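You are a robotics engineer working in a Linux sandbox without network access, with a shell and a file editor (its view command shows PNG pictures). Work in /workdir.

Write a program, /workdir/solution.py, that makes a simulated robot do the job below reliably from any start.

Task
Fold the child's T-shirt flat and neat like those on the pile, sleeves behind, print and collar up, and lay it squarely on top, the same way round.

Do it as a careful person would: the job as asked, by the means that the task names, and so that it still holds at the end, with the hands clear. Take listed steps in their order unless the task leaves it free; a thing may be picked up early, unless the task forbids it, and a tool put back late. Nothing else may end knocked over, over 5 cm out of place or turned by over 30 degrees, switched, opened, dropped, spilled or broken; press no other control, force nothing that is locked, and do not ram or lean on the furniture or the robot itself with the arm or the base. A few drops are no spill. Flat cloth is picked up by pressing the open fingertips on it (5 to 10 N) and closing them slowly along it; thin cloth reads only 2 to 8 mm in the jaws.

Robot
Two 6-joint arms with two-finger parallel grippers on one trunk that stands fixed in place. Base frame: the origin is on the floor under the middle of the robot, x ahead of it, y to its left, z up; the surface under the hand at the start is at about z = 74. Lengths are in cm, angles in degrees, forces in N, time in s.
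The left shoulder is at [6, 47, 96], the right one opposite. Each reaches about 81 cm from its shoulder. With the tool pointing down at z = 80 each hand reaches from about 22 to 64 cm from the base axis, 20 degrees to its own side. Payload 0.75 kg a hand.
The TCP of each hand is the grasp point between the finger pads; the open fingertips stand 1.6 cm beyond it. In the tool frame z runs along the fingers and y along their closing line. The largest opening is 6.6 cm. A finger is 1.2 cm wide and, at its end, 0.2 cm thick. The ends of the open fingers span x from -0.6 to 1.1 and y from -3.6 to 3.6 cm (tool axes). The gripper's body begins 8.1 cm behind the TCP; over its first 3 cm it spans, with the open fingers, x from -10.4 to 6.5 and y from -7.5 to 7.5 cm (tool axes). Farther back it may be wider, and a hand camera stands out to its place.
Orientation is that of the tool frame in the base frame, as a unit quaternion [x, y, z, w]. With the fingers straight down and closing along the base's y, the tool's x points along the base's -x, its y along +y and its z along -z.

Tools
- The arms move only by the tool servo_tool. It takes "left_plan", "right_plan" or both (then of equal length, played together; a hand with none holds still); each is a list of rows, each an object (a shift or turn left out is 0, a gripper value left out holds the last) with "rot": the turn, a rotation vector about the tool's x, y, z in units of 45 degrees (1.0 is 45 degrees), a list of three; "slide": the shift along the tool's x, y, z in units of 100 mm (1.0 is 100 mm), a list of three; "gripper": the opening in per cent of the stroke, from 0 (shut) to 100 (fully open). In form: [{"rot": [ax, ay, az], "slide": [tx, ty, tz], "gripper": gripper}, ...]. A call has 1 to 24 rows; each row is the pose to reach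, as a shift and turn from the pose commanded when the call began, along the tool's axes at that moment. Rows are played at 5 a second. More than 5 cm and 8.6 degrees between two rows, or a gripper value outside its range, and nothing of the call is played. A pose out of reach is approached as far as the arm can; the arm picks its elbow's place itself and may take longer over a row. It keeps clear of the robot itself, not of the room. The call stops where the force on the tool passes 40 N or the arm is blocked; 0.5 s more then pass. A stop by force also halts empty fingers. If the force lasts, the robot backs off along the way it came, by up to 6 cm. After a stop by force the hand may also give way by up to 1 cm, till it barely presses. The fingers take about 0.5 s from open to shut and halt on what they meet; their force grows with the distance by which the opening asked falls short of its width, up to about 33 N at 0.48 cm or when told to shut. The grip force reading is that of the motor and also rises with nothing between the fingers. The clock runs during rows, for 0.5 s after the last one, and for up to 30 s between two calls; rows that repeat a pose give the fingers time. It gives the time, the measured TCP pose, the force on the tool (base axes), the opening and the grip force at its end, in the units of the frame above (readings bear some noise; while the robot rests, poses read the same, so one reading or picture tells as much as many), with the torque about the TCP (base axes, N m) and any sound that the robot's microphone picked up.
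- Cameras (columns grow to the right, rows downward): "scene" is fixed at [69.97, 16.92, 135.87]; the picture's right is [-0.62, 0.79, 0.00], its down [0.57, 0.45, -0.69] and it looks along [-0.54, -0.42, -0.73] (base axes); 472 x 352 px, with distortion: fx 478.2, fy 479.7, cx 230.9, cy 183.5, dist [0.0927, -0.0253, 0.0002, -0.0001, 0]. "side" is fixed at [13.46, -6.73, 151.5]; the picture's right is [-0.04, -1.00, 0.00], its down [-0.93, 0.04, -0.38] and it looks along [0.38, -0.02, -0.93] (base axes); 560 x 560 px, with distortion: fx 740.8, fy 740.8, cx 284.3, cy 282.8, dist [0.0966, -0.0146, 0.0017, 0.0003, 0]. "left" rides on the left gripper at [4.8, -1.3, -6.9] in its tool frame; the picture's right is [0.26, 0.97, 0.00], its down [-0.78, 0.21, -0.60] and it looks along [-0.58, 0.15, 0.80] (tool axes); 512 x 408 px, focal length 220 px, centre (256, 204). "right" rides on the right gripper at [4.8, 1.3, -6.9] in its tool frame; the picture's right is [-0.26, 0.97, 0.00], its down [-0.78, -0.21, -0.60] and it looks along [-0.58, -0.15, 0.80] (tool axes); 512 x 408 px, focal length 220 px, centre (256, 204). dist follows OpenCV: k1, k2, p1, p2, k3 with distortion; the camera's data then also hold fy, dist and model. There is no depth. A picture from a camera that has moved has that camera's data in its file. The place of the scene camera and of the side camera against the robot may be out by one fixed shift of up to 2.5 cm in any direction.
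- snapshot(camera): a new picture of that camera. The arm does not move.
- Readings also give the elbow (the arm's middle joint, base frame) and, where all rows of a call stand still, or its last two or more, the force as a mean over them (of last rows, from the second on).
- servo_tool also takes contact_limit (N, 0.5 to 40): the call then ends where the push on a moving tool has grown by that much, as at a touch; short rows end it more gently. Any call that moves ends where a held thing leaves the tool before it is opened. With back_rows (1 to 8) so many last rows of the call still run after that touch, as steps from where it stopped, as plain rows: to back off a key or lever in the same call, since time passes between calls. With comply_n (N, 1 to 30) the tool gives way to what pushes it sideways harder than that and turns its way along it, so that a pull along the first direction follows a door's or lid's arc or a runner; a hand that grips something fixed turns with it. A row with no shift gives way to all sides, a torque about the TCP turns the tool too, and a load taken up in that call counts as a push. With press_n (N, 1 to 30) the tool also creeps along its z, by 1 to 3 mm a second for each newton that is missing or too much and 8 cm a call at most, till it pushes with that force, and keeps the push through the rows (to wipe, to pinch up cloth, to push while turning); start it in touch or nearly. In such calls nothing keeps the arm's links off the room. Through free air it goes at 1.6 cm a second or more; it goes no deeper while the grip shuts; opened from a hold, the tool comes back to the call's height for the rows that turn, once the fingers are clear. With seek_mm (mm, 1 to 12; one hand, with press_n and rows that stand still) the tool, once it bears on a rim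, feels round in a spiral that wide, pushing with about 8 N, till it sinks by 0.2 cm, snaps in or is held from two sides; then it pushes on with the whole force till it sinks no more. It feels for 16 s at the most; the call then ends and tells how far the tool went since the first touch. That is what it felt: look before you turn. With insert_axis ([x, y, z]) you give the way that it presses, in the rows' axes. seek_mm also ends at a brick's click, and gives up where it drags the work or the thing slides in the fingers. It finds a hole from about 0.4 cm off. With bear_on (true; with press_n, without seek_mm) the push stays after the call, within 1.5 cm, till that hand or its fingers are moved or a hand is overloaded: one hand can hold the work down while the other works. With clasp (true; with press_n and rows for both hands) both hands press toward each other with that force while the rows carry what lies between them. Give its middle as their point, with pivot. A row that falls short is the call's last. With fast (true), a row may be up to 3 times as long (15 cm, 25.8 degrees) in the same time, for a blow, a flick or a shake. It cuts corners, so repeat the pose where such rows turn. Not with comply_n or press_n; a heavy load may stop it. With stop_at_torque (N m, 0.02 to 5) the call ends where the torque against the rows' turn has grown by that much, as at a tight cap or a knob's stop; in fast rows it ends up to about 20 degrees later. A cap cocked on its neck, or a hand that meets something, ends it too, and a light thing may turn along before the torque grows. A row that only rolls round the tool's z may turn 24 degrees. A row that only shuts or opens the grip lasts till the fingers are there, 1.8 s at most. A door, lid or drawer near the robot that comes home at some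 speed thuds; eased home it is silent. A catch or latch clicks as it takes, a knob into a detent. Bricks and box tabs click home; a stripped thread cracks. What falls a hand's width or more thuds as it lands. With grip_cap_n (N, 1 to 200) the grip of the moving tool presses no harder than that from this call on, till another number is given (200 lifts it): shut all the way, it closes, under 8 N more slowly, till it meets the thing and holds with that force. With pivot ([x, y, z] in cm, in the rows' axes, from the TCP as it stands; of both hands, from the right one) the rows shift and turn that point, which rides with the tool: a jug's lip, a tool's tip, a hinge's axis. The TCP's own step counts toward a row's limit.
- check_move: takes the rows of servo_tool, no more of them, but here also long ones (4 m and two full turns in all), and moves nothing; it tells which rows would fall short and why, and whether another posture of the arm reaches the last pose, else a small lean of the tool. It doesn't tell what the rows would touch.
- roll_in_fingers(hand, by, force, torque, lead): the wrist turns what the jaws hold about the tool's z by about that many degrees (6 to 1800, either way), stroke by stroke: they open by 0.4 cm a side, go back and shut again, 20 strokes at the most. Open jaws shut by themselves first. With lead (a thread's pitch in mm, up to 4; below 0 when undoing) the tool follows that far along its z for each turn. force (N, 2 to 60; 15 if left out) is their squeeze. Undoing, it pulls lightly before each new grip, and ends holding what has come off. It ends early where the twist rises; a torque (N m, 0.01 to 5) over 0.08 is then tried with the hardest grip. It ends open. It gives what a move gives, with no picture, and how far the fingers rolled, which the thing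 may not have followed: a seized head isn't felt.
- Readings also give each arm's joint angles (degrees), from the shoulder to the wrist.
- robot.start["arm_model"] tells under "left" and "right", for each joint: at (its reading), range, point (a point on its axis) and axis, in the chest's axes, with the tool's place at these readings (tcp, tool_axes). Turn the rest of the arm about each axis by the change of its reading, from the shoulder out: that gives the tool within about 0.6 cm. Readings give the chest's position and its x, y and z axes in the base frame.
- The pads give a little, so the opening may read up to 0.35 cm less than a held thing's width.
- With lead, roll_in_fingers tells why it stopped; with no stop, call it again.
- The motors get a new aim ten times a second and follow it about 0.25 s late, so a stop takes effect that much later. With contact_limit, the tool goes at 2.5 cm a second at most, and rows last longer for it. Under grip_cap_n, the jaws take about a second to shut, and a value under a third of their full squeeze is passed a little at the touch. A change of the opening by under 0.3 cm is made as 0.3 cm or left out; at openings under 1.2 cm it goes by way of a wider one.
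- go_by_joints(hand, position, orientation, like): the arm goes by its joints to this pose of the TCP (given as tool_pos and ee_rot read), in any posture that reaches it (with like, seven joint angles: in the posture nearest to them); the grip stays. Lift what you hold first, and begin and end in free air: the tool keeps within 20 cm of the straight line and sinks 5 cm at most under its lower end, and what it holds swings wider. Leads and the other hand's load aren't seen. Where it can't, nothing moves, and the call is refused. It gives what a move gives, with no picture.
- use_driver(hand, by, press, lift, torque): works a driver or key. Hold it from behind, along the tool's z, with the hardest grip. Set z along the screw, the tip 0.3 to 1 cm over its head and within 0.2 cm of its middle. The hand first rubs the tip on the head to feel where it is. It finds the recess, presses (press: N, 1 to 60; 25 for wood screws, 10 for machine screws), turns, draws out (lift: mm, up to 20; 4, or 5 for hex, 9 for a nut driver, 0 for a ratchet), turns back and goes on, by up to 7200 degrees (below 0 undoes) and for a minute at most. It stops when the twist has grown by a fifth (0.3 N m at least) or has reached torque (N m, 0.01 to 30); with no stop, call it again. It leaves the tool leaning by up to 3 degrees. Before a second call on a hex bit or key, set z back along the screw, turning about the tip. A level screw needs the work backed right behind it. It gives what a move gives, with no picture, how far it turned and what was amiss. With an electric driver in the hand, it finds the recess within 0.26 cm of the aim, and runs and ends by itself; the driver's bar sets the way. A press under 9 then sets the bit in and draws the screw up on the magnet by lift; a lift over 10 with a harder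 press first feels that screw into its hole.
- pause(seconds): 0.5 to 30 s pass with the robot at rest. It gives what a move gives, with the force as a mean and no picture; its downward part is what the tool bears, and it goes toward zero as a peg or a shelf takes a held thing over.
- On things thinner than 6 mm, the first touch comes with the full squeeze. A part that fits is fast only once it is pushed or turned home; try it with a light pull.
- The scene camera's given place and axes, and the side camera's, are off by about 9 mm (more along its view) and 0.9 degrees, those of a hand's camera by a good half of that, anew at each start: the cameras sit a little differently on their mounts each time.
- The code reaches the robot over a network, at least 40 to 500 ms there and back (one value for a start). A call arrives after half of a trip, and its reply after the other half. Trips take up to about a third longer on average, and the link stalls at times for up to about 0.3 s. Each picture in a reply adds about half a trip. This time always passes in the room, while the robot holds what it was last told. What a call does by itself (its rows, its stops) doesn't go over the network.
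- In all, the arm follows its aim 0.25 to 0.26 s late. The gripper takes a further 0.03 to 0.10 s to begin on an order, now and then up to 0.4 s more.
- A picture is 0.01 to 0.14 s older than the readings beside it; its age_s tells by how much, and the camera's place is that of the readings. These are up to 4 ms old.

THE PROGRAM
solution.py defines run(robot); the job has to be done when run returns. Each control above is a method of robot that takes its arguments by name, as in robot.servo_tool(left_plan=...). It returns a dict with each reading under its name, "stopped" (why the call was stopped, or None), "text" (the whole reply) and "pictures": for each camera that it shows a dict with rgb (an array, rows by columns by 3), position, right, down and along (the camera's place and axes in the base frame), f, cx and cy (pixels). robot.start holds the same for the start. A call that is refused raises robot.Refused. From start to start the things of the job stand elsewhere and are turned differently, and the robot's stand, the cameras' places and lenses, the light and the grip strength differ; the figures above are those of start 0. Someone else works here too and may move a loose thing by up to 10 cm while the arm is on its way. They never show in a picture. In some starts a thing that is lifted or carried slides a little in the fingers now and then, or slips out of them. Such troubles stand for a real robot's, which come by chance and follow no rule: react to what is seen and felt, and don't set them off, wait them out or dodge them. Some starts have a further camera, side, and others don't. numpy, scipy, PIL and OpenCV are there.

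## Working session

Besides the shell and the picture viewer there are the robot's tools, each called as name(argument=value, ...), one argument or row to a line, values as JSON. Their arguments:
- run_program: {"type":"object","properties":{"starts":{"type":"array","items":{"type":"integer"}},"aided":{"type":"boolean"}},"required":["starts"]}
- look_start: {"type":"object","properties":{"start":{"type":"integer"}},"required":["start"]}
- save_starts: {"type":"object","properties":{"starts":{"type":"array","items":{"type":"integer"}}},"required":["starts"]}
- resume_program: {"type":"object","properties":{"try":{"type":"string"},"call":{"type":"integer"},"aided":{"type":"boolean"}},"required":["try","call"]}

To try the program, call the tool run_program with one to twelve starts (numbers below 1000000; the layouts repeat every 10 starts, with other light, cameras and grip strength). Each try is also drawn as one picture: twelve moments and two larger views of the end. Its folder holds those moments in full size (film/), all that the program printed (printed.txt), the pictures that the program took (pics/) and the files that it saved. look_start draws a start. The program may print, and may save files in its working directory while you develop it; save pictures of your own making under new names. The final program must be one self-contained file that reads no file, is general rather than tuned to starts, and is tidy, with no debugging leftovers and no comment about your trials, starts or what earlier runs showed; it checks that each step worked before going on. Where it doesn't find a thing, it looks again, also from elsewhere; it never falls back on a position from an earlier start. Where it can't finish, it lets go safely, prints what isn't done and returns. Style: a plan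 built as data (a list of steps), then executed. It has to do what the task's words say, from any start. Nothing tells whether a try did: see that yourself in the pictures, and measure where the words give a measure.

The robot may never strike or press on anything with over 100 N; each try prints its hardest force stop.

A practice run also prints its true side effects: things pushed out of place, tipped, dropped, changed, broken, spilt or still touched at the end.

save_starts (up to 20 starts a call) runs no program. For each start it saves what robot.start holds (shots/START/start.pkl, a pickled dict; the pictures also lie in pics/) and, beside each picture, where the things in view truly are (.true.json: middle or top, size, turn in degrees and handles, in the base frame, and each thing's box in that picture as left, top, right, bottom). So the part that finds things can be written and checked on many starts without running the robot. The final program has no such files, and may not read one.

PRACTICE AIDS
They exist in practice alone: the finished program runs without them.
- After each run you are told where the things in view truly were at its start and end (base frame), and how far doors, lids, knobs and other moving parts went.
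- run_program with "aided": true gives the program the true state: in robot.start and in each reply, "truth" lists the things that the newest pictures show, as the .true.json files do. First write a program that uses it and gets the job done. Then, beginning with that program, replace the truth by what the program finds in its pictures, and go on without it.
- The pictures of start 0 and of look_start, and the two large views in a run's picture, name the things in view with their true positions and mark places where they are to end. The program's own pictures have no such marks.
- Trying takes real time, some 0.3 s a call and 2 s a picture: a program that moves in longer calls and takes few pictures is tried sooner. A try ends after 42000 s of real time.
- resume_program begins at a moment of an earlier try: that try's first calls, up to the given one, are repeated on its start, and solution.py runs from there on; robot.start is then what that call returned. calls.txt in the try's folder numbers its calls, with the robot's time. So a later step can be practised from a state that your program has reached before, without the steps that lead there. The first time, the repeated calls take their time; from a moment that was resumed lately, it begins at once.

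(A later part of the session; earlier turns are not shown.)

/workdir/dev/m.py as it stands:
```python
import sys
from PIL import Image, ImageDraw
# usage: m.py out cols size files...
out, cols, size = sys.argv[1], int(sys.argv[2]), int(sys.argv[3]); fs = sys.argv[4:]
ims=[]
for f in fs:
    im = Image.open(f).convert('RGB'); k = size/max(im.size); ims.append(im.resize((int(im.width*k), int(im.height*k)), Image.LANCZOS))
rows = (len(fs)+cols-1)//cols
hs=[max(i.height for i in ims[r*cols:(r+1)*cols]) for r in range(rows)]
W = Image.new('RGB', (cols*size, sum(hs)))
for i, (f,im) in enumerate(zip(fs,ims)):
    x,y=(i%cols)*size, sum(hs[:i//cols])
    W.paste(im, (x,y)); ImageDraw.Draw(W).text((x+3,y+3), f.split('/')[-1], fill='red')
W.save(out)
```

run_program(
  starts=[1,8,5,0,10,9,19,7,17],
  aided=true,
)

```text
start 1: the program ran to its end; ended at 17 s after 10 calls; force stops 0; side effects: none; picture: runs/004_start1/film.png
truly, at the start (base frame, cm): teal class t-shirt middle [42.3, 14.7, 74.2], its own corners (two of the hem, then the upper outer ends) [[19.4, -2.3, 74.2], [18.9, 31.0, 74.2], [53.3, 40.1, 74.2], [54.2, -10.3, 74.3]], the middle of its top edge [62.6, 15.0, 74.2], 100% lying open; folded class t-shirt middle [45.2, -32.6, 77.1], turned -118.0 degrees; folded class t-shirt middle [46.1, -32.3, 75.0], turned -121.0 degrees
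truly, at the end (base frame, cm): teal class t-shirt middle [47.4, 9.2, 74.4], its own corners (two of the hem, then the upper outer ends) [[63.0, -12.7, 74.2], [30.1, -10.8, 74.2], [23.8, 23.9, 74.3], [71.4, 10.9, 74.1]], the middle of its top edge [50.1, 26.9, 74.2], 93% lying open; folded class t-shirt middle [45.2, -32.6, 77.1], turned -118.0 degrees
[1] above real=6 t=2.0
    l p=[53.79 27.09 77.42] e=[-0.18  0.22  0.22] re=[0.  0.4 0.3] F=[-13.4, 4.7, 2.2] w=0.0 g=25.1
    r p=[28.41  2.16 77.43] e=[ 0.08 -0.32  0.23] re=[-0.3  0.1  0.1] F=[-6.3, -12.6, 2.3] w=0.0 g=25.6
[2] down real=22 t=3.5
    l p=[53.96 26.97 74.47] e=[-0.1   0.21  0.27] re=[0.  0.4 0.2] F=[-12.1, 5.9, 4.6] w=0.0 g=25.9
    r p=[28.47  2.49 74.58] e=[ 0.18 -0.15  0.38] re=[-0.2  0.1 -0.1] F=[-5.1, -12.9, 4.1] w=0.0 g=25.1
[3] press real=72 t=5.0
    l p=[54.28 26.84 74.2 ] e=[0.23 0.08 0.  ] re=[-0.2 -0.2  0.2] F=[-11.0, 4.5, 11.2] w=0.0 g=25.6
    r p=[28.64  2.84 74.28] e=[0.35 0.19 0.08] re=[ 0.4 -0.3 -0.1] F=[-5.4, -12.2, 11.1] w=0.0 g=25.8
[4] turn real=192 t=8.5
    l p=[49.78 26.8  74.22] e=[1.42 0.52 0.02] re=[-0.7 -1.8  0.8] F=[11.4, -2.0, 9.2] w=0.0 g=25.5
    r p=[46.66 -7.76 74.25] e=[-0.43  1.05  0.05] re=[ 1.  -0.2  0.3] F=[-11.6, -10.2, 9.1] w=0.0 g=25.6
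   TRUTH {'centre': [47.5, 9.5, 74.5], 'top_z': 77.7, 'own_corners': [[43.2, -17.2, 74.2], [20.8, 7.4, 74.2], [42.2, 36.8, 74.3], [64.4, -6.9, 74.1]], 'lies_open': 0.94, 'neck': [62.4, 19.7, 74.2]}
[6] turn real=152 t=12.3
    l p=[36.59 22.02 74.27] e=[1.51 0.13 0.07] re=[-0.8 -1.6  0.9] F=[8.7, -2.0, 10.8] w=0.0 g=26.2
    r p=[59.   -3.39 74.63] e=[0.04 0.45 0.43] re=[ 0.8 -0.3  0. ] F=[1.9, 1.3, 5.8] w=0.0 g=26.0
   TRUTH {'centre': [47.7, 9.1, 74.4], 'top_z': 77.5, 'own_corners': [[63.3, -12.4, 74.2], [30.2, -10.7, 74.2], [24.6, 24.6, 74.3], [71.7, 9.8, 74.1]], 'lies_open': 0.92, 'neck': [50.9, 26.6, 74.2]}
[8] go real=36 t=13.8
    l p=[35.17 22.12 77.9 ] e=[ 0.08  0.23 -1.3 ] re=[ 0.6  0.1 -0.1] F=[4.5, -3.5, -6.8] w=0.0 g=25.7
    r p=[58.46 -3.86 76.84] e=[-0.5  -0.02 -2.36] re=[-0.6  1.2 -0. ] F=[14.3, 13.0, -8.3] w=0.0 g=25.8
[9] go real=7 t=16.5
    l p=[29.88 37.91 96.83] e=[-0.12 -0.09 -1.17] re=[ 0.2  0.3 -0.2] F=[1.7, -0.6, -5.6] w=0.0 g=25.4
    r p=[ 34.86 -34.86  97.08] e=[-0.14  0.14 -0.92] re=[0.7 0.3 0.2] F=[8.8, 4.7, 0.1] w=0.0 g=25.8
   TRUTH {'centre': [47.4, 9.2, 74.4], 'top_z': 77.5, 'own_corners': [[63.0, -12.7, 74.2], [30.1, -10.8, 74.2], [23.8, 23.9, 74.3], [71.4, 10.9, 74.1]], 'lies_open': 0.93, 'neck': [50.1, 26.9, 74.2]}

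start 8: the program ran to its end; ended at 15 s after 10 calls; force stops 0; side effects: none; picture: runs/004_start8/film.png
truly, at the start (base frame, cm): teal class t-shirt middle [48.7, 9.4, 74.2], its own corners (two of the hem, then the upper outer ends) [[22.2, -1.1, 74.2], [30.2, 31.2, 74.2], [65.9, 31.2, 74.3], [53.8, -17.8, 74.3]], the middle of its top edge [68.4, 4.6, 74.2], 100% lying open; folded class t-shirt middle [42.3, -28.5, 77.1], turned -91.0 degrees; folded class t-shirt middle [43.3, -28.3, 75.0], turned -94.0 degrees
truly, at the end (base frame, cm): teal class t-shirt middle [47.4, 9.9, 74.2], its own corners (two of the hem, then the upper outer ends) [[62.9, -13.3, 74.2], [29.8, -11.7, 74.2], [22.9, 22.2, 74.2], [73.0, 19.9, 74.2]], the middle of its top edge [48.1, 29.5, 74.2], 100% lying open; folded class t-shirt middle [42.3, -28.5, 77.1], turned -91.0 degrees; folded class t-shirt middle [43.3, -28.3, 75.0], turned -94.0 degrees
[1] above real=6 t=2.3
    l p=[62.74 18.2  77.21] e=[-0.32 -0.09  0.01] re=[ 0.5  0.6 -0.1] F=[-16.9, 7.8, 4.3] w=0.0 g=19.3
    r p=[32.06  1.06 77.34] e=[ 0.   -0.18  0.14] re=[-0.3  0.2 -0. ] F=[-8.0, -14.6, 3.0] w=0.0 g=19.3
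[2] down real=31 t=3.8
    l p=[63.06 18.19 74.38] e=[-0.15 -0.14  0.18] re=[ 0.5  0.3 -0.3] F=[-14.5, 7.1, 5.6] w=0.0 g=19.0
    r p=[32.17  1.25 74.42] e=[ 0.12 -0.08  0.22] re=[-0.4  0.1 -0.2] F=[-6.8, -14.0, 4.3] w=0.0 g=19.7
[3] press real=77 t=5.2
    l p=[63.63 17.92 74.32] e=[ 0.42 -0.41  0.12] re=[ 0.1 -0.4 -0.1] F=[-16.6, 8.4, 9.0] w=0.0 g=19.4
    r p=[32.36  1.57 74.21] e=[0.31 0.25 0.01] re=[ 0.4 -0.4 -0.2] F=[-5.4, -11.3, 9.9] w=0.0 g=19.6
[4] turn real=154 t=7.9
    l p=[52.69 25.74 74.24] e=[ 1.9  -0.38  0.04] re=[-0.9 -2.2  0.3] F=[12.7, -4.0, 10.6] w=0.0 g=19.2
    r p=[44.38 -7.47 74.18] e=[-0.57  1.29 -0.02] re=[ 1.  -0.3  0.5] F=[-11.8, -8.9, 11.0] w=0.0 g=19.1
   TRUTH {'centre': [49.0, 9.5, 74.2], 'top_z': 74.8, 'own_corners': [[39.3, -16.3, 74.2], [20.8, 11.3, 74.2], [46.1, 37.1, 74.2], [70.9, -6.6, 74.2]], 'lies_open': 1.0, 'neck': [65.8, 19.7, 74.2]}
[6] turn real=142 t=10.6
    l p=[37.27 21.98 74.23] e=[ 2.11 -0.07  0.03] re=[-0.8 -1.6  0.6] F=[9.9, -3.3, 12.7] w=0.0 g=18.8
    r p=[58.7  -3.57 74.76] e=[-0.3   0.35  0.56] re=[0.7 0.1 0.2] F=[0.4, 0.5, 5.4] w=0.0 g=19.6
   TRUTH {'centre': [47.9, 9.7, 74.2], 'top_z': 75.1, 'own_corners': [[63.0, -13.1, 74.2], [29.9, -11.7, 74.2], [24.2, 23.6, 74.2], [73.9, 18.2, 74.2]], 'lies_open': 1.0, 'neck': [49.4, 29.0, 74.2]}
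[8] go real=37 t=12.0
    l p=[35.75 21.96 77.76] e=[ 0.59 -0.08 -1.44] re=[0.4 0.2 0. ] F=[6.5, -5.2, -6.8] w=0.0 g=19.5
    r p=[58.32 -3.96 77.33] e=[-0.68 -0.05 -1.87] re=[-0.4  1.4  0.2] F=[17.0, 14.7, -7.7] w=0.0 g=19.8
[9] go real=7 t=14.6
    l p=[30.21 37.76 96.63] e=[ 0.21 -0.24 -1.37] re=[0.2 0.3 0. ] F=[-0.2, 0.1, -7.4] w=0.0 g=19.5
    r p=[ 34.85 -35.04  97.49] e=[-0.15 -0.04 -0.51] re=[0.5 0.2 0.2] F=[9.4, 3.4, 1.4] w=0.0 g=19.9
   TRUTH {'centre': [47.4, 9.9, 74.2], 'top_z': 74.8, 'own_corners': [[62.9, -13.3, 74.2], [29.8, -11.7, 74.2], [22.9, 22.2, 74.2], [73.0, 19.9, 74.2]], 'lies_open': 1.0, 'neck': [48.1, 29.5, 74.2]}

start 5: the program ran to its end; ended at 16 s after 10 calls; force stops 0; side effects: none; picture: runs/004_start5/film.png
truly, at the start (base frame, cm): teal class t-shirt middle [43.8, -12.1, 74.2], its own corners (two of the hem, then the upper outer ends) [[22.1, -30.6, 74.2], [19.4, 2.5, 74.2], [53.2, 13.9, 74.3], [57.3, -36.4, 74.3]], the middle of its top edge [64.0, -10.5, 74.2], 100% lying open
truly, at the end (base frame, cm): teal class t-shirt middle [47.5, 9.8, 74.2], its own corners (two of the hem, then the upper outer ends) [[63.5, -13.5, 74.2], [30.5, -12.7, 74.2], [22.6, 21.6, 74.2], [72.9, 20.6, 74.2]], the middle of its top edge [47.8, 29.7, 74.2], 100% lying open; folded class t-shirt middle [51.1, -56.3, 77.1], turned -106.0 degrees; folded class t-shirt middle [52.1, -56.2, 75.0], turned -108.0 degrees
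[1] above real=7 t=2.6
    l p=[54.4   1.01 77.34] e=[-0.25  0.24  0.14] re=[0.2 0.6 0.2] F=[-12.8, 12.1, 3.6] w=3.31 g=0.0
    r p=[ 31.01 -24.98  77.69] e=[0.31 0.3  0.49] re=[ 0.4 -0.5 -0. ] F=[2.0, 0.9, 5.1] w=3.31 g=0.1
[2] down real=23 t=3.9
    l p=[54.82  0.62 74.85] e=[ 0.04 -0.04  0.65] re=[-0.3  0.   0.2] F=[-11.9, 11.4, 7.7] w=3.31 g=0.0
    r p=[ 30.95 -25.04  74.67] e=[0.41 0.38 0.47] re=[ 0.4 -0.5  0.1] F=[1.4, 1.4, 5.2] w=3.31 g=0.0
[3] press real=76 t=5.3
    l p=[54.95  0.47 74.84] e=[ 0.18 -0.19  0.64] re=[-0.4 -0.2  0.2] F=[-13.1, 11.8, 7.8] w=3.31 g=0.0
    r p=[ 30.94 -25.05  74.24] e=[0.4  0.37 0.04] re=[ 0.4 -0.5  0.1] F=[0.9, -0.8, 7.0] w=3.29 g=0.1
[4] turn real=199 t=8.7
    l p=[48.32 24.53 74.27] e=[ 0.53 -1.78  0.07] re=[-1.6 -1.1 -1.2] F=[9.5, -7.8, 9.3] w=3.28 g=0.0
    r p=[47.86 -9.2  74.27] e=[ 0.33 -0.09  0.07] re=[ 0.2 -0.1 -0.4] F=[-12.8, -12.3, 7.1] w=3.31 g=0.1
   TRUTH {'centre': [48.4, 7.7, 74.2], 'top_z': 75.6, 'own_corners': [[45.4, -19.1, 74.2], [20.5, 2.7, 74.2], [38.7, 33.6, 74.1], [73.6, -2.7, 74.2]], 'lies_open': 1.0, 'neck': [62.5, 21.6, 74.2]}
[6] turn real=147 t=12.4
    l p=[36.41 21.63 74.27] e=[ 1.29 -0.25  0.07] re=[-1.2 -0.7  0.2] F=[8.2, -3.2, 7.8] w=3.29 g=0.0
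    r p=[58.84 -3.95 74.58] e=[-0.    0.2   0.38] re=[ 0.3  0.1 -0.2] F=[-2.6, -0.9, 4.7] w=3.31 g=0.0
   TRUTH {'centre': [47.9, 9.6, 74.2], 'top_z': 75.2, 'own_corners': [[63.7, -13.3, 74.2], [30.5, -12.6, 74.2], [23.4, 22.4, 74.2], [73.6, 19.5, 74.2]], 'lies_open': 1.0, 'neck': [48.7, 29.4, 74.2]}
[8] go real=25 t=13.7
    l p=[35.1  21.79 77.96] e=[-0.02 -0.09 -1.24] re=[-0.1  0.7  0.2] F=[2.5, -1.9, -7.2] w=3.31 g=0.0
    r p=[58.49 -4.24 77.27] e=[-0.35 -0.1  -1.93] re=[-0.7  1.3 -0.2] F=[13.2, 11.0, -8.3] w=3.31 g=0.1
[9] go real=5 t=16.2
    l p=[29.99 37.84 96.73] e=[-0.01 -0.16 -1.27] re=[-0.6  0.8  0.1] F=[0.1, -0.4, -6.9] w=3.31 g=0.0
    r p=[ 35.24 -34.81  97.73] e=[ 0.24  0.19 -0.27] re=[ 0.2 -0.1  0.1] F=[8.2, 3.0, 1.1] w=3.31 g=0.0
   TRUTH {'centre': [47.5, 9.8, 74.2], 'top_z': 74.7, 'own_corners': [[63.5, -13.5, 74.2], [30.5, -12.7, 74.2], [22.6, 21.6, 74.2], [72.9, 20.6, 74.2]], 'lies_open': 1.0, 'neck': [47.8, 29.7, 74.2]}

start 0: the program ran to its end; ended at 10 s after 12 calls; force stops 0; side effects: class tee is still touched; picture: runs/004_start0/film.png
truly, at the start (base frame, cm): teal class t-shirt middle [42.6, -0.9, 74.2], its own corners (two of the hem, then the upper outer ends) [[20.0, -18.2, 74.2], [19.0, 15.1, 74.2], [53.3, 24.7, 74.3], [54.8, -25.8, 74.3]], the middle of its top edge [62.9, -0.3, 74.2], 100% lying open; folded class t-shirt middle [41.8, -45.9, 77.1], turned -74.0 degrees; folded class t-shirt middle [42.8, -44.7, 75.0], turned -77.0 degrees
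truly, at the end (base frame, cm): teal class t-shirt middle [42.4, -0.8, 74.8], its own corners (two of the hem, then the upper outer ends) [[23.4, -16.8, 74.2], [19.5, 15.0, 74.2], [53.1, 20.0, 79.7], [51.3, -25.1, 74.2]], the middle of its top edge [62.4, -0.9, 74.2], 92% lying open; folded class t-shirt middle [42.8, -44.7, 75.0], turned -77.0 degrees; folded class t-shirt middle [41.8, -45.9, 77.1], turned -74.0 degrees
[1] above real=5 t=2.0
    l p=[49.32 22.44 77.18] e=[-0.27  0.23  0.08] re=[-0.4  0.5  0.1] F=[-9.9, 5.9, 3.1] w=4.31 g=0.1
    r p=[ 32.26 -17.17  77.69] e=[0.29 0.33 0.59] re=[ 0.1 -0.6 -0.2] F=[1.4, 1.7, 3.2] w=4.33 g=0.0
[2] down real=23 t=3.4
    l p=[49.44 22.1  74.3 ] e=[-0.29  0.01  0.2 ] re=[-0.4  0.5  0.1] F=[-9.7, 6.2, 5.0] w=4.31 g=0.1
    r p=[ 32.26 -17.4   74.6 ] e=[0.44 0.26 0.5 ] re=[ 0.  -0.5 -0.4] F=[0.9, 1.2, 4.8] w=4.33 g=0.1
[3] press real=66 t=4.8
    l p=[49.81 21.87 74.12] e=[ 0.09 -0.22  0.02] re=[-0.7 -0.2  0.1] F=[-9.8, 6.4, 10.2] w=4.28 g=0.2
    r p=[ 32.35 -17.35  74.08] e=[ 0.53  0.3  -0.02] re=[ 0.2 -0.7 -0.2] F=[-4.5, -3.2, 17.1] w=4.34 g=0.7
   TRUTH {'centre': [42.7, -0.9, 74.2], 'top_z': 74.9, 'own_corners': [[20.0, -18.2, 74.2], [19.0, 15.1, 74.2], [53.6, 24.4, 74.3], [54.8, -25.8, 74.2]], 'lies_open': 1.0, 'neck': [62.9, -0.3, 74.2]}
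[6] close real=119 t=7.2
    l p=[51.05 20.2  74.09] e=[ 0.29 -0.01 -0.01] re=[-0.8 -0.6  0.3] F=[-9.7, 7.9, 9.5] w=0.41 g=5.1
    r p=[ 32.59 -15.73  74.12] e=[ 0.84 -0.22  0.02] re=[ 0.2 -0.8 -0.6] F=[-5.3, -8.3, 10.1] w=0.34 g=5.8
   TRUTH {'centre': [42.8, -1.0, 74.2], 'top_z': 75.6, 'own_corners': [[21.3, -18.9, 74.2], [19.0, 14.3, 74.2], [52.5, 23.5, 74.4], [54.9, -25.7, 74.3]], 'lies_open': 1.0, 'neck': [62.8, -0.2, 74.2]}
[9] lift real=94 t=9.2
    l p=[52.4  16.62 79.35] e=[-0.27 -0.08 -0.75] re=[-0.4  0.2  0.1] F=[-14.3, 8.7, 1.8] w=0.21 g=33.5
    r p=[ 31.7  -12.18  78.25] e=[ 0.06 -0.67 -1.85] re=[-1.5  0.6 -0.3] F=[0.2, -0.1, -7.8] w=0.34 g=5.0
   TRUTH {'centre': [42.4, -0.8, 74.8], 'top_z': 81.0, 'own_corners': [[23.4, -16.8, 74.2], [19.5, 15.0, 74.2], [53.1, 20.0, 79.7], [51.3, -25.1, 74.2]], 'lies_open': 0.92, 'neck': [62.4, -0.9, 74.2]}

start 10: the program ran to its end; ended at 10 s after 12 calls; force stops 0; side effects: class tee is still touched; picture: runs/004_start10/film.png
truly, at the start (base frame, cm): teal class t-shirt middle [42.6, -0.9, 74.2], its own corners (two of the hem, then the upper outer ends) [[20.0, -18.2, 74.2], [19.0, 15.1, 74.2], [53.3, 24.7, 74.3], [54.8, -25.7, 74.3]], the middle of its top edge [62.9, -0.3, 74.2], 100% lying open; folded class t-shirt middle [41.9, -45.9, 77.1], turned -74.0 degrees; folded class t-shirt middle [42.8, -44.7, 75.0], turned -77.0 degrees
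truly, at the end (base frame, cm): teal class t-shirt middle [42.5, -0.7, 75.0], its own corners (two of the hem, then the upper outer ends) [[21.7, -15.1, 77.5], [20.4, 15.3, 74.2], [54.8, 19.4, 80.4], [50.7, -24.9, 74.2]], the middle of its top edge [62.4, -1.0, 74.2], 89% lying open; folded class t-shirt middle [42.8, -44.7, 75.0], turned -77.0 degrees; folded class t-shirt middle [41.9, -45.9, 77.1], turned -74.0 degrees
[1] above real=6 t=2.0
    l p=[49.06 22.6  77.31] e=[-0.46  0.26  0.21] re=[-0.3  0.5 -0. ] F=[-9.4, 5.3, 3.3] w=6.6 g=0.0
    r p=[ 32.52 -17.54  77.54] e=[0.55 0.1  0.44] re=[-0.1 -0.2  0.1] F=[1.0, 0.8, 3.3] w=6.6 g=0.0
[2] down real=23 t=3.4
    l p=[49.43 22.23 74.35] e=[-0.32  0.01  0.25] re=[-0.4  0.5 -0.2] F=[-8.9, 5.0, 4.5] w=6.6 g=0.1
    r p=[ 32.09 -17.54  74.62] e=[0.4  0.16 0.52] re=[ 0.  -0.5 -0. ] F=[2.2, 1.8, 4.8] w=6.6 g=0.0
[3] press real=70 t=4.9
    l p=[49.82 21.98 74.17] e=[ 0.07 -0.24  0.07] re=[-0.8 -0.2 -0. ] F=[-8.7, 6.1, 10.7] w=6.57 g=0.0
    r p=[ 32.1  -17.55  74.09] e=[ 0.41  0.15 -0.01] re=[ 0.1 -0.5 -0.2] F=[-2.3, -2.9, 20.0] w=6.6 g=0.1
   TRUTH {'centre': [42.7, -0.9, 74.2], 'top_z': 74.9, 'own_corners': [[20.0, -18.2, 74.2], [19.0, 15.1, 74.2], [53.7, 24.3, 74.3], [54.9, -25.7, 74.2]], 'lies_open': 1.0, 'neck': [62.9, -0.3, 74.2]}
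[6] close real=125 t=7.3
    l p=[51.58 19.36 74.1 ] e=[0.25 0.04 0.  ] re=[-1.  -0.4  0.4] F=[-11.1, 8.0, 9.5] w=0.34 g=33.7
    r p=[ 32.27 -14.56  74.08] e=[ 0.67 -0.16 -0.02] re=[ 0.4 -0.7 -0.3] F=[-6.1, -9.7, 12.3] w=0.31 g=33.3
   TRUTH {'centre': [42.8, -1.0, 74.3], 'top_z': 76.1, 'own_corners': [[22.0, -18.2, 75.5], [19.3, 14.2, 74.2], [53.2, 23.2, 75.0], [54.5, -25.6, 74.2]], 'lies_open': 0.99, 'neck': [62.6, -0.2, 74.2]}
[9] lift real=103 t=9.4
    l p=[53.11 15.58 79.31] e=[-0.13 -0.24 -0.79] re=[-0.5  0.2  0.1] F=[-15.1, 9.7, 1.2] w=0.34 g=33.3
    r p=[ 31.32 -11.1   78.28] e=[-0.17 -0.7  -1.82] re=[-1.5  0.8 -0. ] F=[-0.7, -0.8, -8.4] w=0.31 g=32.4
   TRUTH {'centre': [42.5, -0.7, 75.0], 'top_z': 80.6, 'own_corners': [[21.7, -15.1, 77.5], [20.4, 15.3, 74.2], [54.8, 19.4, 80.4], [50.7, -24.9, 74.2]], 'lies_open': 0.89, 'neck': [62.4, -1.0, 74.2]}

start 9: the program ran to its end; ended at 16 s after 12 calls; force stops 0; side effects: class tee is still touched; picture: runs/004_start9/film.png
truly, at the start (base frame, cm): teal class t-shirt middle [43.3, 3.6, 74.2], its own corners (two of the hem, then the upper outer ends) [[20.5, -13.4, 74.2], [19.9, 19.9, 74.2], [54.4, 29.0, 74.3], [55.2, -21.4, 74.3]], the middle of its top edge [63.6, 4.0, 74.2], 100% lying open; folded class t-shirt middle [39.6, -35.3, 77.1], turned -72.0 degrees; folded class t-shirt middle [40.5, -34.2, 75.0], turned -75.0 degrees
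truly, at the end (base frame, cm): teal class t-shirt middle [43.3, 3.5, 74.9], its own corners (two of the hem, then the upper outer ends) [[22.8, -12.7, 74.8], [21.3, 20.0, 74.2], [55.9, 24.8, 78.4], [52.6, -21.0, 74.2]], the middle of its top edge [63.0, 3.5, 74.2], 93% lying open; folded class t-shirt middle [40.5, -34.2, 75.0], turned -75.0 degrees; folded class t-shirt middle [39.6, -35.3, 77.1], turned -72.0 degrees
[1] above real=5 t=1.8
    l p=[51.17 25.16 77.38] e=[-0.26  0.13  0.28] re=[-0.2  0.3 -0.3] F=[-10.3, 4.7, 2.1] w=3.31 g=0.1
    r p=[ 32.57 -10.67  77.78] e=[0.12 0.32 0.68] re=[ 0.5 -0.2 -0.2] F=[0.1, 0.6, 3.5] w=3.31 g=0.1
[2] down real=15 t=3.4
    l p=[51.43 25.01 74.38] e=[-0.12  0.05  0.28] re=[-0.2  0.3  0.2] F=[-10.5, 4.8, 3.9] w=3.31 g=0.0
    r p=[ 32.5  -10.77  74.72] e=[0.11 0.38 0.62] re=[ 0.3 -0.1 -0.1] F=[-0.2, -0.1, 4.5] w=3.31 g=0.1
[3] press real=82 t=4.9
    l p=[51.7  24.85 74.23] e=[ 0.14 -0.12  0.13] re=[-0.4 -0.2  0.2] F=[-8.4, 4.9, 10.2] w=3.28 g=0.1
    r p=[ 32.55 -10.68  73.98] e=[ 0.16  0.47 -0.12] re=[ 0.7 -0.3 -0.2] F=[-3.2, -4.0, 12.8] w=3.31 g=0.3
   TRUTH {'centre': [43.4, 3.6, 74.2], 'top_z': 74.8, 'own_corners': [[20.5, -13.4, 74.2], [19.9, 19.9, 74.2], [54.6, 28.8, 74.2], [55.2, -21.4, 74.2]], 'lies_open': 1.0, 'neck': [63.6, 4.0, 74.2]}
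[6] close real=388 t=12.6
    l p=[51.92 24.58 74.23] e=[ 0.36 -0.39  0.13] re=[-0.8 -0.7  0.1] F=[-10.0, 4.5, 10.8] w=0.47 g=8.4
    r p=[ 32.67 -10.5   73.99] e=[ 0.28  0.65 -0.11] re=[ 1.2 -0.6 -0.2] F=[-1.1, -0.8, 11.0] w=0.35 g=30.6
   TRUTH {'centre': [43.4, 3.4, 74.2], 'top_z': 75.5, 'own_corners': [[21.2, -14.0, 74.2], [20.2, 18.7, 74.2], [54.5, 28.2, 74.2], [55.4, -21.2, 74.2]], 'lies_open': 1.0, 'neck': [63.1, 4.4, 74.2]}
[9] lift real=38 t=15.0
    l p=[53.3  21.37 79.43] e=[-0.14 -0.06 -0.67] re=[-0.3  0.2  0.1] F=[-14.7, 7.0, 2.1] w=0.47 g=8.6
    r p=[32.11 -7.56 77.86] e=[-0.2  -0.41 -2.24] re=[-1.   0.9 -0.2] F=[1.5, 1.6, -7.8] w=0.35 g=30.7
   TRUTH {'centre': [43.3, 3.5, 74.9], 'top_z': 80.5, 'own_corners': [[22.8, -12.7, 74.8], [21.3, 20.0, 74.2], [55.9, 24.8, 78.4], [52.6, -21.0, 74.2]], 'lies_open': 0.93, 'neck': [63.0, 3.5, 74.2]}

start 19: the program ran to its end; ended at 14 s after 12 calls; force stops 0; side effects: class tee is still touched; picture: runs/004_start19/film.png
truly, at the start (base frame, cm): teal class t-shirt middle [43.3, 3.6, 74.2], its own corners (two of the hem, then the upper outer ends) [[20.5, -13.4, 74.2], [19.9, 19.9, 74.2], [54.3, 29.1, 74.3], [55.2, -21.4, 74.3]], the middle of its top edge [63.6, 4.0, 74.2], 100% lying open; folded class t-shirt middle [39.6, -35.3, 77.1], turned -72.0 degrees; folded class t-shirt middle [40.6, -34.2, 75.0], turned -75.0 degrees
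truly, at the end (base frame, cm): teal class t-shirt middle [43.4, 3.7, 74.8], its own corners (two of the hem, then the upper outer ends) [[21.5, -12.1, 75.7], [22.1, 20.8, 74.2], [52.8, 24.4, 76.1], [51.3, -21.4, 74.2]], the middle of its top edge [62.9, 2.7, 74.2], 94% lying open; folded class t-shirt middle [40.6, -34.2, 75.0], turned -75.0 degrees; folded class t-shirt middle [39.6, -35.3, 77.1], turned -72.0 degrees
[1] above real=8 t=3.0
    l p=[50.6  25.87 77.32] e=[-0.36 -0.04  0.22] re=[0.1 0.4 0.4] F=[-9.7, 4.6, 2.6] w=3.02 g=0.0
    r p=[ 32.73 -11.85  77.76] e=[0.27 0.14 0.66] re=[ 0.5 -0.5 -0.6] F=[1.2, 0.6, 4.9] w=3.02 g=0.0
[2] down real=16 t=4.4
    l p=[50.84 25.73 74.39] e=[-0.29 -0.21  0.29] re=[0.  0.3 0.3] F=[-10.5, 4.9, 4.6] w=3.02 g=0.1
    r p=[ 32.67 -11.9   74.71] e=[0.34 0.17 0.61] re=[ 0.5 -0.5 -0.5] F=[1.1, 0.5, 4.4] w=3.02 g=0.1
[3] press real=116 t=6.4
    l p=[51.28 25.58 74.24] e=[ 0.15 -0.36  0.14] re=[-0.4 -0.4 -0.3] F=[-7.2, 3.1, 11.2] w=2.94 g=0.3
    r p=[ 32.76 -11.81  73.99] e=[ 0.43  0.26 -0.11] re=[ 0.8 -0.6 -0.3] F=[-2.4, -2.9, 14.7] w=2.99 g=0.0
   TRUTH {'centre': [43.4, 3.6, 74.2], 'top_z': 74.7, 'own_corners': [[20.6, -13.5, 74.2], [19.9, 19.9, 74.2], [54.8, 28.8, 74.2], [55.2, -21.4, 74.2]], 'lies_open': 1.0, 'neck': [63.6, 4.0, 74.2]}
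[6] close real=229 t=10.8
    l p=[51.52 25.49 74.23] e=[ 0.38 -0.44  0.13] re=[-0.6 -0.6 -0.1] F=[-3.5, 1.3, 10.6] w=0.29 g=32.9
    r p=[ 32.8  -11.66  74.  ] e=[ 0.47  0.4  -0.1 ] re=[ 1.1 -0.9 -0.2] F=[0.3, -0.6, 10.5] w=0.2 g=33.3
   TRUTH {'centre': [43.5, 3.6, 74.3], 'top_z': 75.9, 'own_corners': [[21.8, -13.4, 74.2], [21.0, 19.9, 74.2], [53.8, 28.2, 74.3], [53.5, -21.6, 74.2]], 'lies_open': 1.0, 'neck': [63.1, 3.4, 74.2]}
[9] lift real=58 t=12.9
    l p=[52.8  22.54 79.08] e=[-0.21  0.13 -1.02] re=[-0.1  0.3  0.2] F=[-12.3, 6.0, 0.2] w=0.29 g=33.2
    r p=[32.12 -8.68 78.03] e=[-0.14 -0.62 -2.07] re=[-1.1  0.6  0.1] F=[1.1, 1.4, -7.7] w=0.18 g=32.8
   TRUTH {'centre': [43.4, 3.7, 74.8], 'top_z': 80.3, 'own_corners': [[21.5, -12.1, 75.7], [22.1, 20.8, 74.2], [52.8, 24.4, 76.1], [51.3, -21.4, 74.2]], 'lies_open': 0.94, 'neck': [62.9, 2.7, 74.2]}

start 7: the program ran to its end; ended at 11 s after 15 calls; force stops 1, the hardest at 46 N; side effects: class tee is still touched; picture: runs/004_start7/film.png
truly, at the start (base frame, cm): teal class t-shirt middle [42.8, -4.4, 74.2], its own corners (two of the hem, then the upper outer ends) [[20.8, -22.5, 74.2], [18.6, 10.7, 74.2], [52.6, 21.6, 74.3], [55.9, -28.8, 74.3]], the middle of its top edge [63.0, -3.0, 74.2], 100% lying open; folded class t-shirt middle [43.7, -50.4, 77.1], turned -65.0 degrees; folded class t-shirt middle [44.4, -49.8, 75.0], turned -68.0 degrees
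truly, at the end (base frame, cm): teal class t-shirt middle [42.9, -4.4, 74.3], its own corners (two of the hem, then the upper outer ends) [[20.8, -22.5, 74.2], [18.7, 10.7, 74.2], [51.5, 19.5, 77.2], [55.9, -28.8, 74.2]], the middle of its top edge [63.0, -3.0, 74.2], 100% lying open; folded class t-shirt middle [44.4, -49.8, 75.0], turned -68.0 degrees; folded class t-shirt middle [43.7, -50.4, 77.1], turned -65.0 degrees
[1] above real=5 t=2.1
    l p=[49.07 19.41 78.7 ] e=[ 0.56 -0.17  0.43] re=[-0.3 -0.4  0. ] F=[0.5, -0.3, 4.6] w=3.31 g=0.1
    r p=[ 33.26 -21.77  78.7 ] e=[0.45 0.27 0.43] re=[ 0.1 -1.1  0.3] F=[2.5, 1.9, 4.0] w=3.26 g=0.1
[2] down real=22 t=3.5
    l p=[48.58 19.49 75.83] e=[ 0.35 -0.18  0.56] re=[-0.4 -0.2  0.5] F=[0.4, -0.3, 4.9] w=3.31 g=0.1
    r p=[ 32.74 -21.84  75.71] e=[0.16 0.34 0.44] re=[ 0.5 -0.6  0.4] F=[-1.2, 0.9, 4.3] w=3.26 g=0.0
[3] press real=27 t=4.8
    l p=[48.52 19.42 75.53] e=[ 0.28 -0.24  0.26] re=[-0.7  0.1  0.5] F=[-11.6, 6.3, 12.4] w=3.28 g=0.1
    r p=[ 32.79 -21.85  75.5 ] e=[0.21 0.33 0.23] re=[ 0.4 -0.2 -0.2] F=[-5.3, -6.0, 13.2] w=3.2 g=0.1
   TRUTH {'centre': [42.8, -4.4, 74.2], 'top_z': 74.8, 'own_corners': [[20.8, -22.5, 74.2], [18.6, 10.7, 74.2], [52.6, 21.6, 74.3], [55.9, -28.8, 74.3]], 'lies_open': 1.0, 'neck': [63.0, -3.0, 74.2]}
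[6] slide real=52 t=6.5 STOP=stopped in row 5 (right hand): the force on the tool passed its limit at 46 N (the readings are from after the stop); the commanded pose is now the measured one
    l p=[50.06 17.85 75.55] e=[-0.22  1.62  0.28] re=[-1.1  0.2  1. ] F=[9.8, -5.8, -4.1] w=3.22 g=0.0
    r p=[ 33.37 -21.16  75.53] e=[ 1.06 -2.97  0.26] re=[ 0.4  0.1 -2.6] F=[1.1, 1.0, 2.6] w=3.2 g=0.1
   TRUTH {'centre': [42.9, -4.4, 74.2], 'top_z': 75.0, 'own_corners': [[20.8, -22.5, 74.2], [18.6, 10.7, 74.2], [53.1, 20.6, 74.1], [55.9, -28.8, 74.2]], 'lies_open': 1.0, 'neck': [63.0, -3.0, 74.2]}
[9] close real=78 t=8.4
    l p=[49.59 18.96 75.  ] e=[0.12 0.11 0.62] re=[ 0.1 -0.8 -0.1] F=[1.3, -2.0, 4.2] w=0.16 g=21.0
    r p=[ 33.56 -22.25  74.56] e=[0.11 0.08 0.2 ] re=[-0.2 -0.2  0.2] F=[-0.5, 0.4, 4.8] w=0.0 g=17.0
   TRUTH {'centre': [42.9, -4.4, 74.2], 'top_z': 75.5, 'own_corners': [[20.8, -22.5, 74.2], [18.6, 10.7, 74.2], [52.9, 20.9, 74.1], [55.9, -28.8, 74.2]], 'lies_open': 1.0, 'neck': [63.0, -3.0, 74.2]}
[12] lift real=66 t=10.3
    l p=[50.78 15.98 79.07] e=[-0.74  0.57 -1.31] re=[0.6 1.4 0.1] F=[1.2, 0.3, -7.9] w=0.16 g=21.2
    r p=[ 32.65 -18.8   79.62] e=[-0.54 -0.47 -0.74] re=[-0.6  1.4 -0. ] F=[-1.5, -2.2, -6.8] w=0.0 g=16.5
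   TRUTH {'centre': [42.9, -4.4, 74.3], 'top_z': 79.6, 'own_corners': [[20.8, -22.5, 74.2], [18.7, 10.7, 74.2], [51.5, 19.5, 77.2], [55.9, -28.8, 74.2]], 'lies_open': 1.0, 'neck': [63.0, -3.0, 74.2]}

start 17: the program ran to its end; ended at 16 s after 15 calls; force stops 1, the hardest at 46 N; side effects: class tee is still touched; picture: runs/004_start17/film.png
truly, at the start (base frame, cm): teal class t-shirt middle [42.8, -4.4, 74.2], its own corners (two of the hem, then the upper outer ends) [[20.8, -22.5, 74.2], [18.6, 10.7, 74.2], [52.6, 21.6, 74.3], [55.9, -28.8, 74.3]], the middle of its top edge [63.0, -3.0, 74.2], 100% lying open
truly, at the end (base frame, cm): teal class t-shirt middle [42.8, -4.4, 74.3], its own corners (two of the hem, then the upper outer ends) [[20.8, -22.5, 74.2], [18.6, 10.7, 74.2], [51.7, 20.0, 76.8], [56.0, -28.8, 74.2]], the middle of its top edge [63.0, -3.0, 74.2], 100% lying open; folded class t-shirt middle [44.4, -49.8, 75.0], turned -68.0 degrees; folded class t-shirt middle [43.7, -50.4, 77.1], turned -65.0 degrees
[1] above real=6 t=2.2
    l p=[48.89 18.9  78.64] e=[ 0.06 -0.14  0.7 ] re=[-0.5 -0.4 -0.3] F=[1.8, -0.7, 4.4] w=3.98 g=0.0
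    r p=[ 33.01 -20.88  78.32] e=[0.25 0.54 0.38] re=[ 0.7 -0.6  0.6] F=[1.8, 1.5, 4.7] w=4.01 g=0.1
[2] down real=20 t=3.9
    l p=[48.92 18.85 75.61] e=[ 0.12 -0.25  0.67] re=[-0.6 -0.2 -0. ] F=[0.6, -0.6, 4.6] w=3.98 g=0.0
    r p=[ 32.73 -21.13  75.41] e=[0.09 0.56 0.47] re=[ 0.8 -0.4  0.4] F=[1.6, 1.4, 4.2] w=4.01 g=0.2
[3] press real=18 t=5.6
    l p=[48.84 18.93 75.16] e=[ 0.04 -0.18  0.23] re=[-0.4 -0.   0.1] F=[-5.5, 3.3, 8.3] w=4.01 g=0.7
    r p=[ 32.69 -21.2   74.94] e=[0.05 0.49 0.  ] re=[ 0.7 -0.3  0.1] F=[-2.8, -4.4, 10.7] w=4.01 g=0.5
   TRUTH {'centre': [42.8, -4.4, 74.2], 'top_z': 74.8, 'own_corners': [[20.8, -22.5, 74.2], [18.6, 10.7, 74.2], [52.6, 21.6, 74.3], [55.9, -28.8, 74.3]], 'lies_open': 1.0, 'neck': [63.0, -3.0, 74.2]}
[6] slide real=35 t=8.4 STOP=stopped in row 4 (right hand): the force on the tool passed its limit at 46 N (the readings are from after the stop); the commanded pose is now the measured one
    l p=[49.84 17.98 75.16] e=[-1.01  2.31  0.22] re=[-0.8  0.4  0.8] F=[12.6, -6.9, -2.7] w=3.94 g=0.0
    r p=[ 32.85 -21.19  74.92] e=[ 0.47 -3.49 -0.01] re=[ 0.1  1.4 -3.3] F=[-1.0, -1.9, 4.7] w=4.03 g=0.6
   TRUTH {'centre': [42.9, -4.4, 74.2], 'top_z': 74.7, 'own_corners': [[20.8, -22.5, 74.2], [18.6, 10.7, 74.2], [52.9, 21.2, 74.3], [55.9, -28.8, 74.2]], 'lies_open': 1.0, 'neck': [63.0, -3.0, 74.2]}
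[9] close real=95 t=11.6
    l p=[48.83 19.22 74.46] e=[-0.09 -0.31  0.14] re=[ 0.1 -0.4 -0.1] F=[9.4, -6.3, 1.1] w=0.17 g=32.9
    r p=[ 33.27 -22.56  74.44] e=[0.3  0.42 0.35] re=[ 0.5 -1.1  0.7] F=[2.2, 1.1, 4.7] w=0.0 g=24.5
   TRUTH {'centre': [42.8, -4.4, 74.2], 'top_z': 75.1, 'own_corners': [[20.8, -22.5, 74.2], [18.6, 10.7, 74.2], [52.4, 21.5, 74.2], [55.9, -28.8, 74.2]], 'lies_open': 1.0, 'neck': [63.0, -3.0, 74.2]}
[12] lift real=94 t=14.6
    l p=[50.28 16.74 78.79] e=[-0.7   0.65 -1.53] re=[1.2 1.2 0.3] F=[0.5, 0.6, -7.9] w=0.17 g=33.6
    r p=[ 32.28 -19.34  79.26] e=[-0.42 -0.35 -0.83] re=[-0.5  0.4  0.4] F=[-1.0, -1.0, -9.3] w=0.0 g=24.4
   TRUTH {'centre': [42.8, -4.4, 74.3], 'top_z': 79.4, 'own_corners': [[20.8, -22.5, 74.2], [18.6, 10.7, 74.2], [51.7, 20.0, 76.8], [56.0, -28.8, 74.2]], 'lies_open': 1.0, 'neck': [63.0, -3.0, 74.2]}
```

```bash
cd /workdir/runs; for d in 004*; do echo $d $(grep -o 'real=[0-9.]*' $d/printed.txt | cut -d= -f2 | paste -sd+ | python3 -c "print(eval(input()))") $(stat -c %y $d/printed.txt); done
```

```text
004_start0 307 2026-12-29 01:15:26.684852371 +0000
004_start1 487 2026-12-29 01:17:38.828846436 +0000
004_start10 327 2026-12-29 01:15:52.992851189 +0000
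004_start17 268 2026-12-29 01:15:54.524851120 +0000
004_start19 427 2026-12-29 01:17:50.840845897 +0000
004_start5 482 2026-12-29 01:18:01.108845436 +0000
004_start7 250 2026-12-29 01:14:02.324856159 +0000
004_start8 454 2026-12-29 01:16:59.828848188 +0000
004_start9 528 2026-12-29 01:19:45.856840731 +0000
```

```bash
cd /workdir; f=""; for s in 0 10 9 19; do f="$f $(ls runs/004_start$s/pics/*.png | tail -n 5)"; done; python3 dev/m.py v/a.png 5 320 $f; f=""; for s in 1 8 5; do f="$f $(ls runs/004_start$s/pics/*.png | tail -n 3 | sed -n '1p;3p')"; done;  f="$f $(ls runs/004_start7/pics/*.png | tail -n 7 | sed -n '1p;2p;3p;5p')";  python3 dev/m.py v/b.png 5 320 $f
```

```text
(no output)
```

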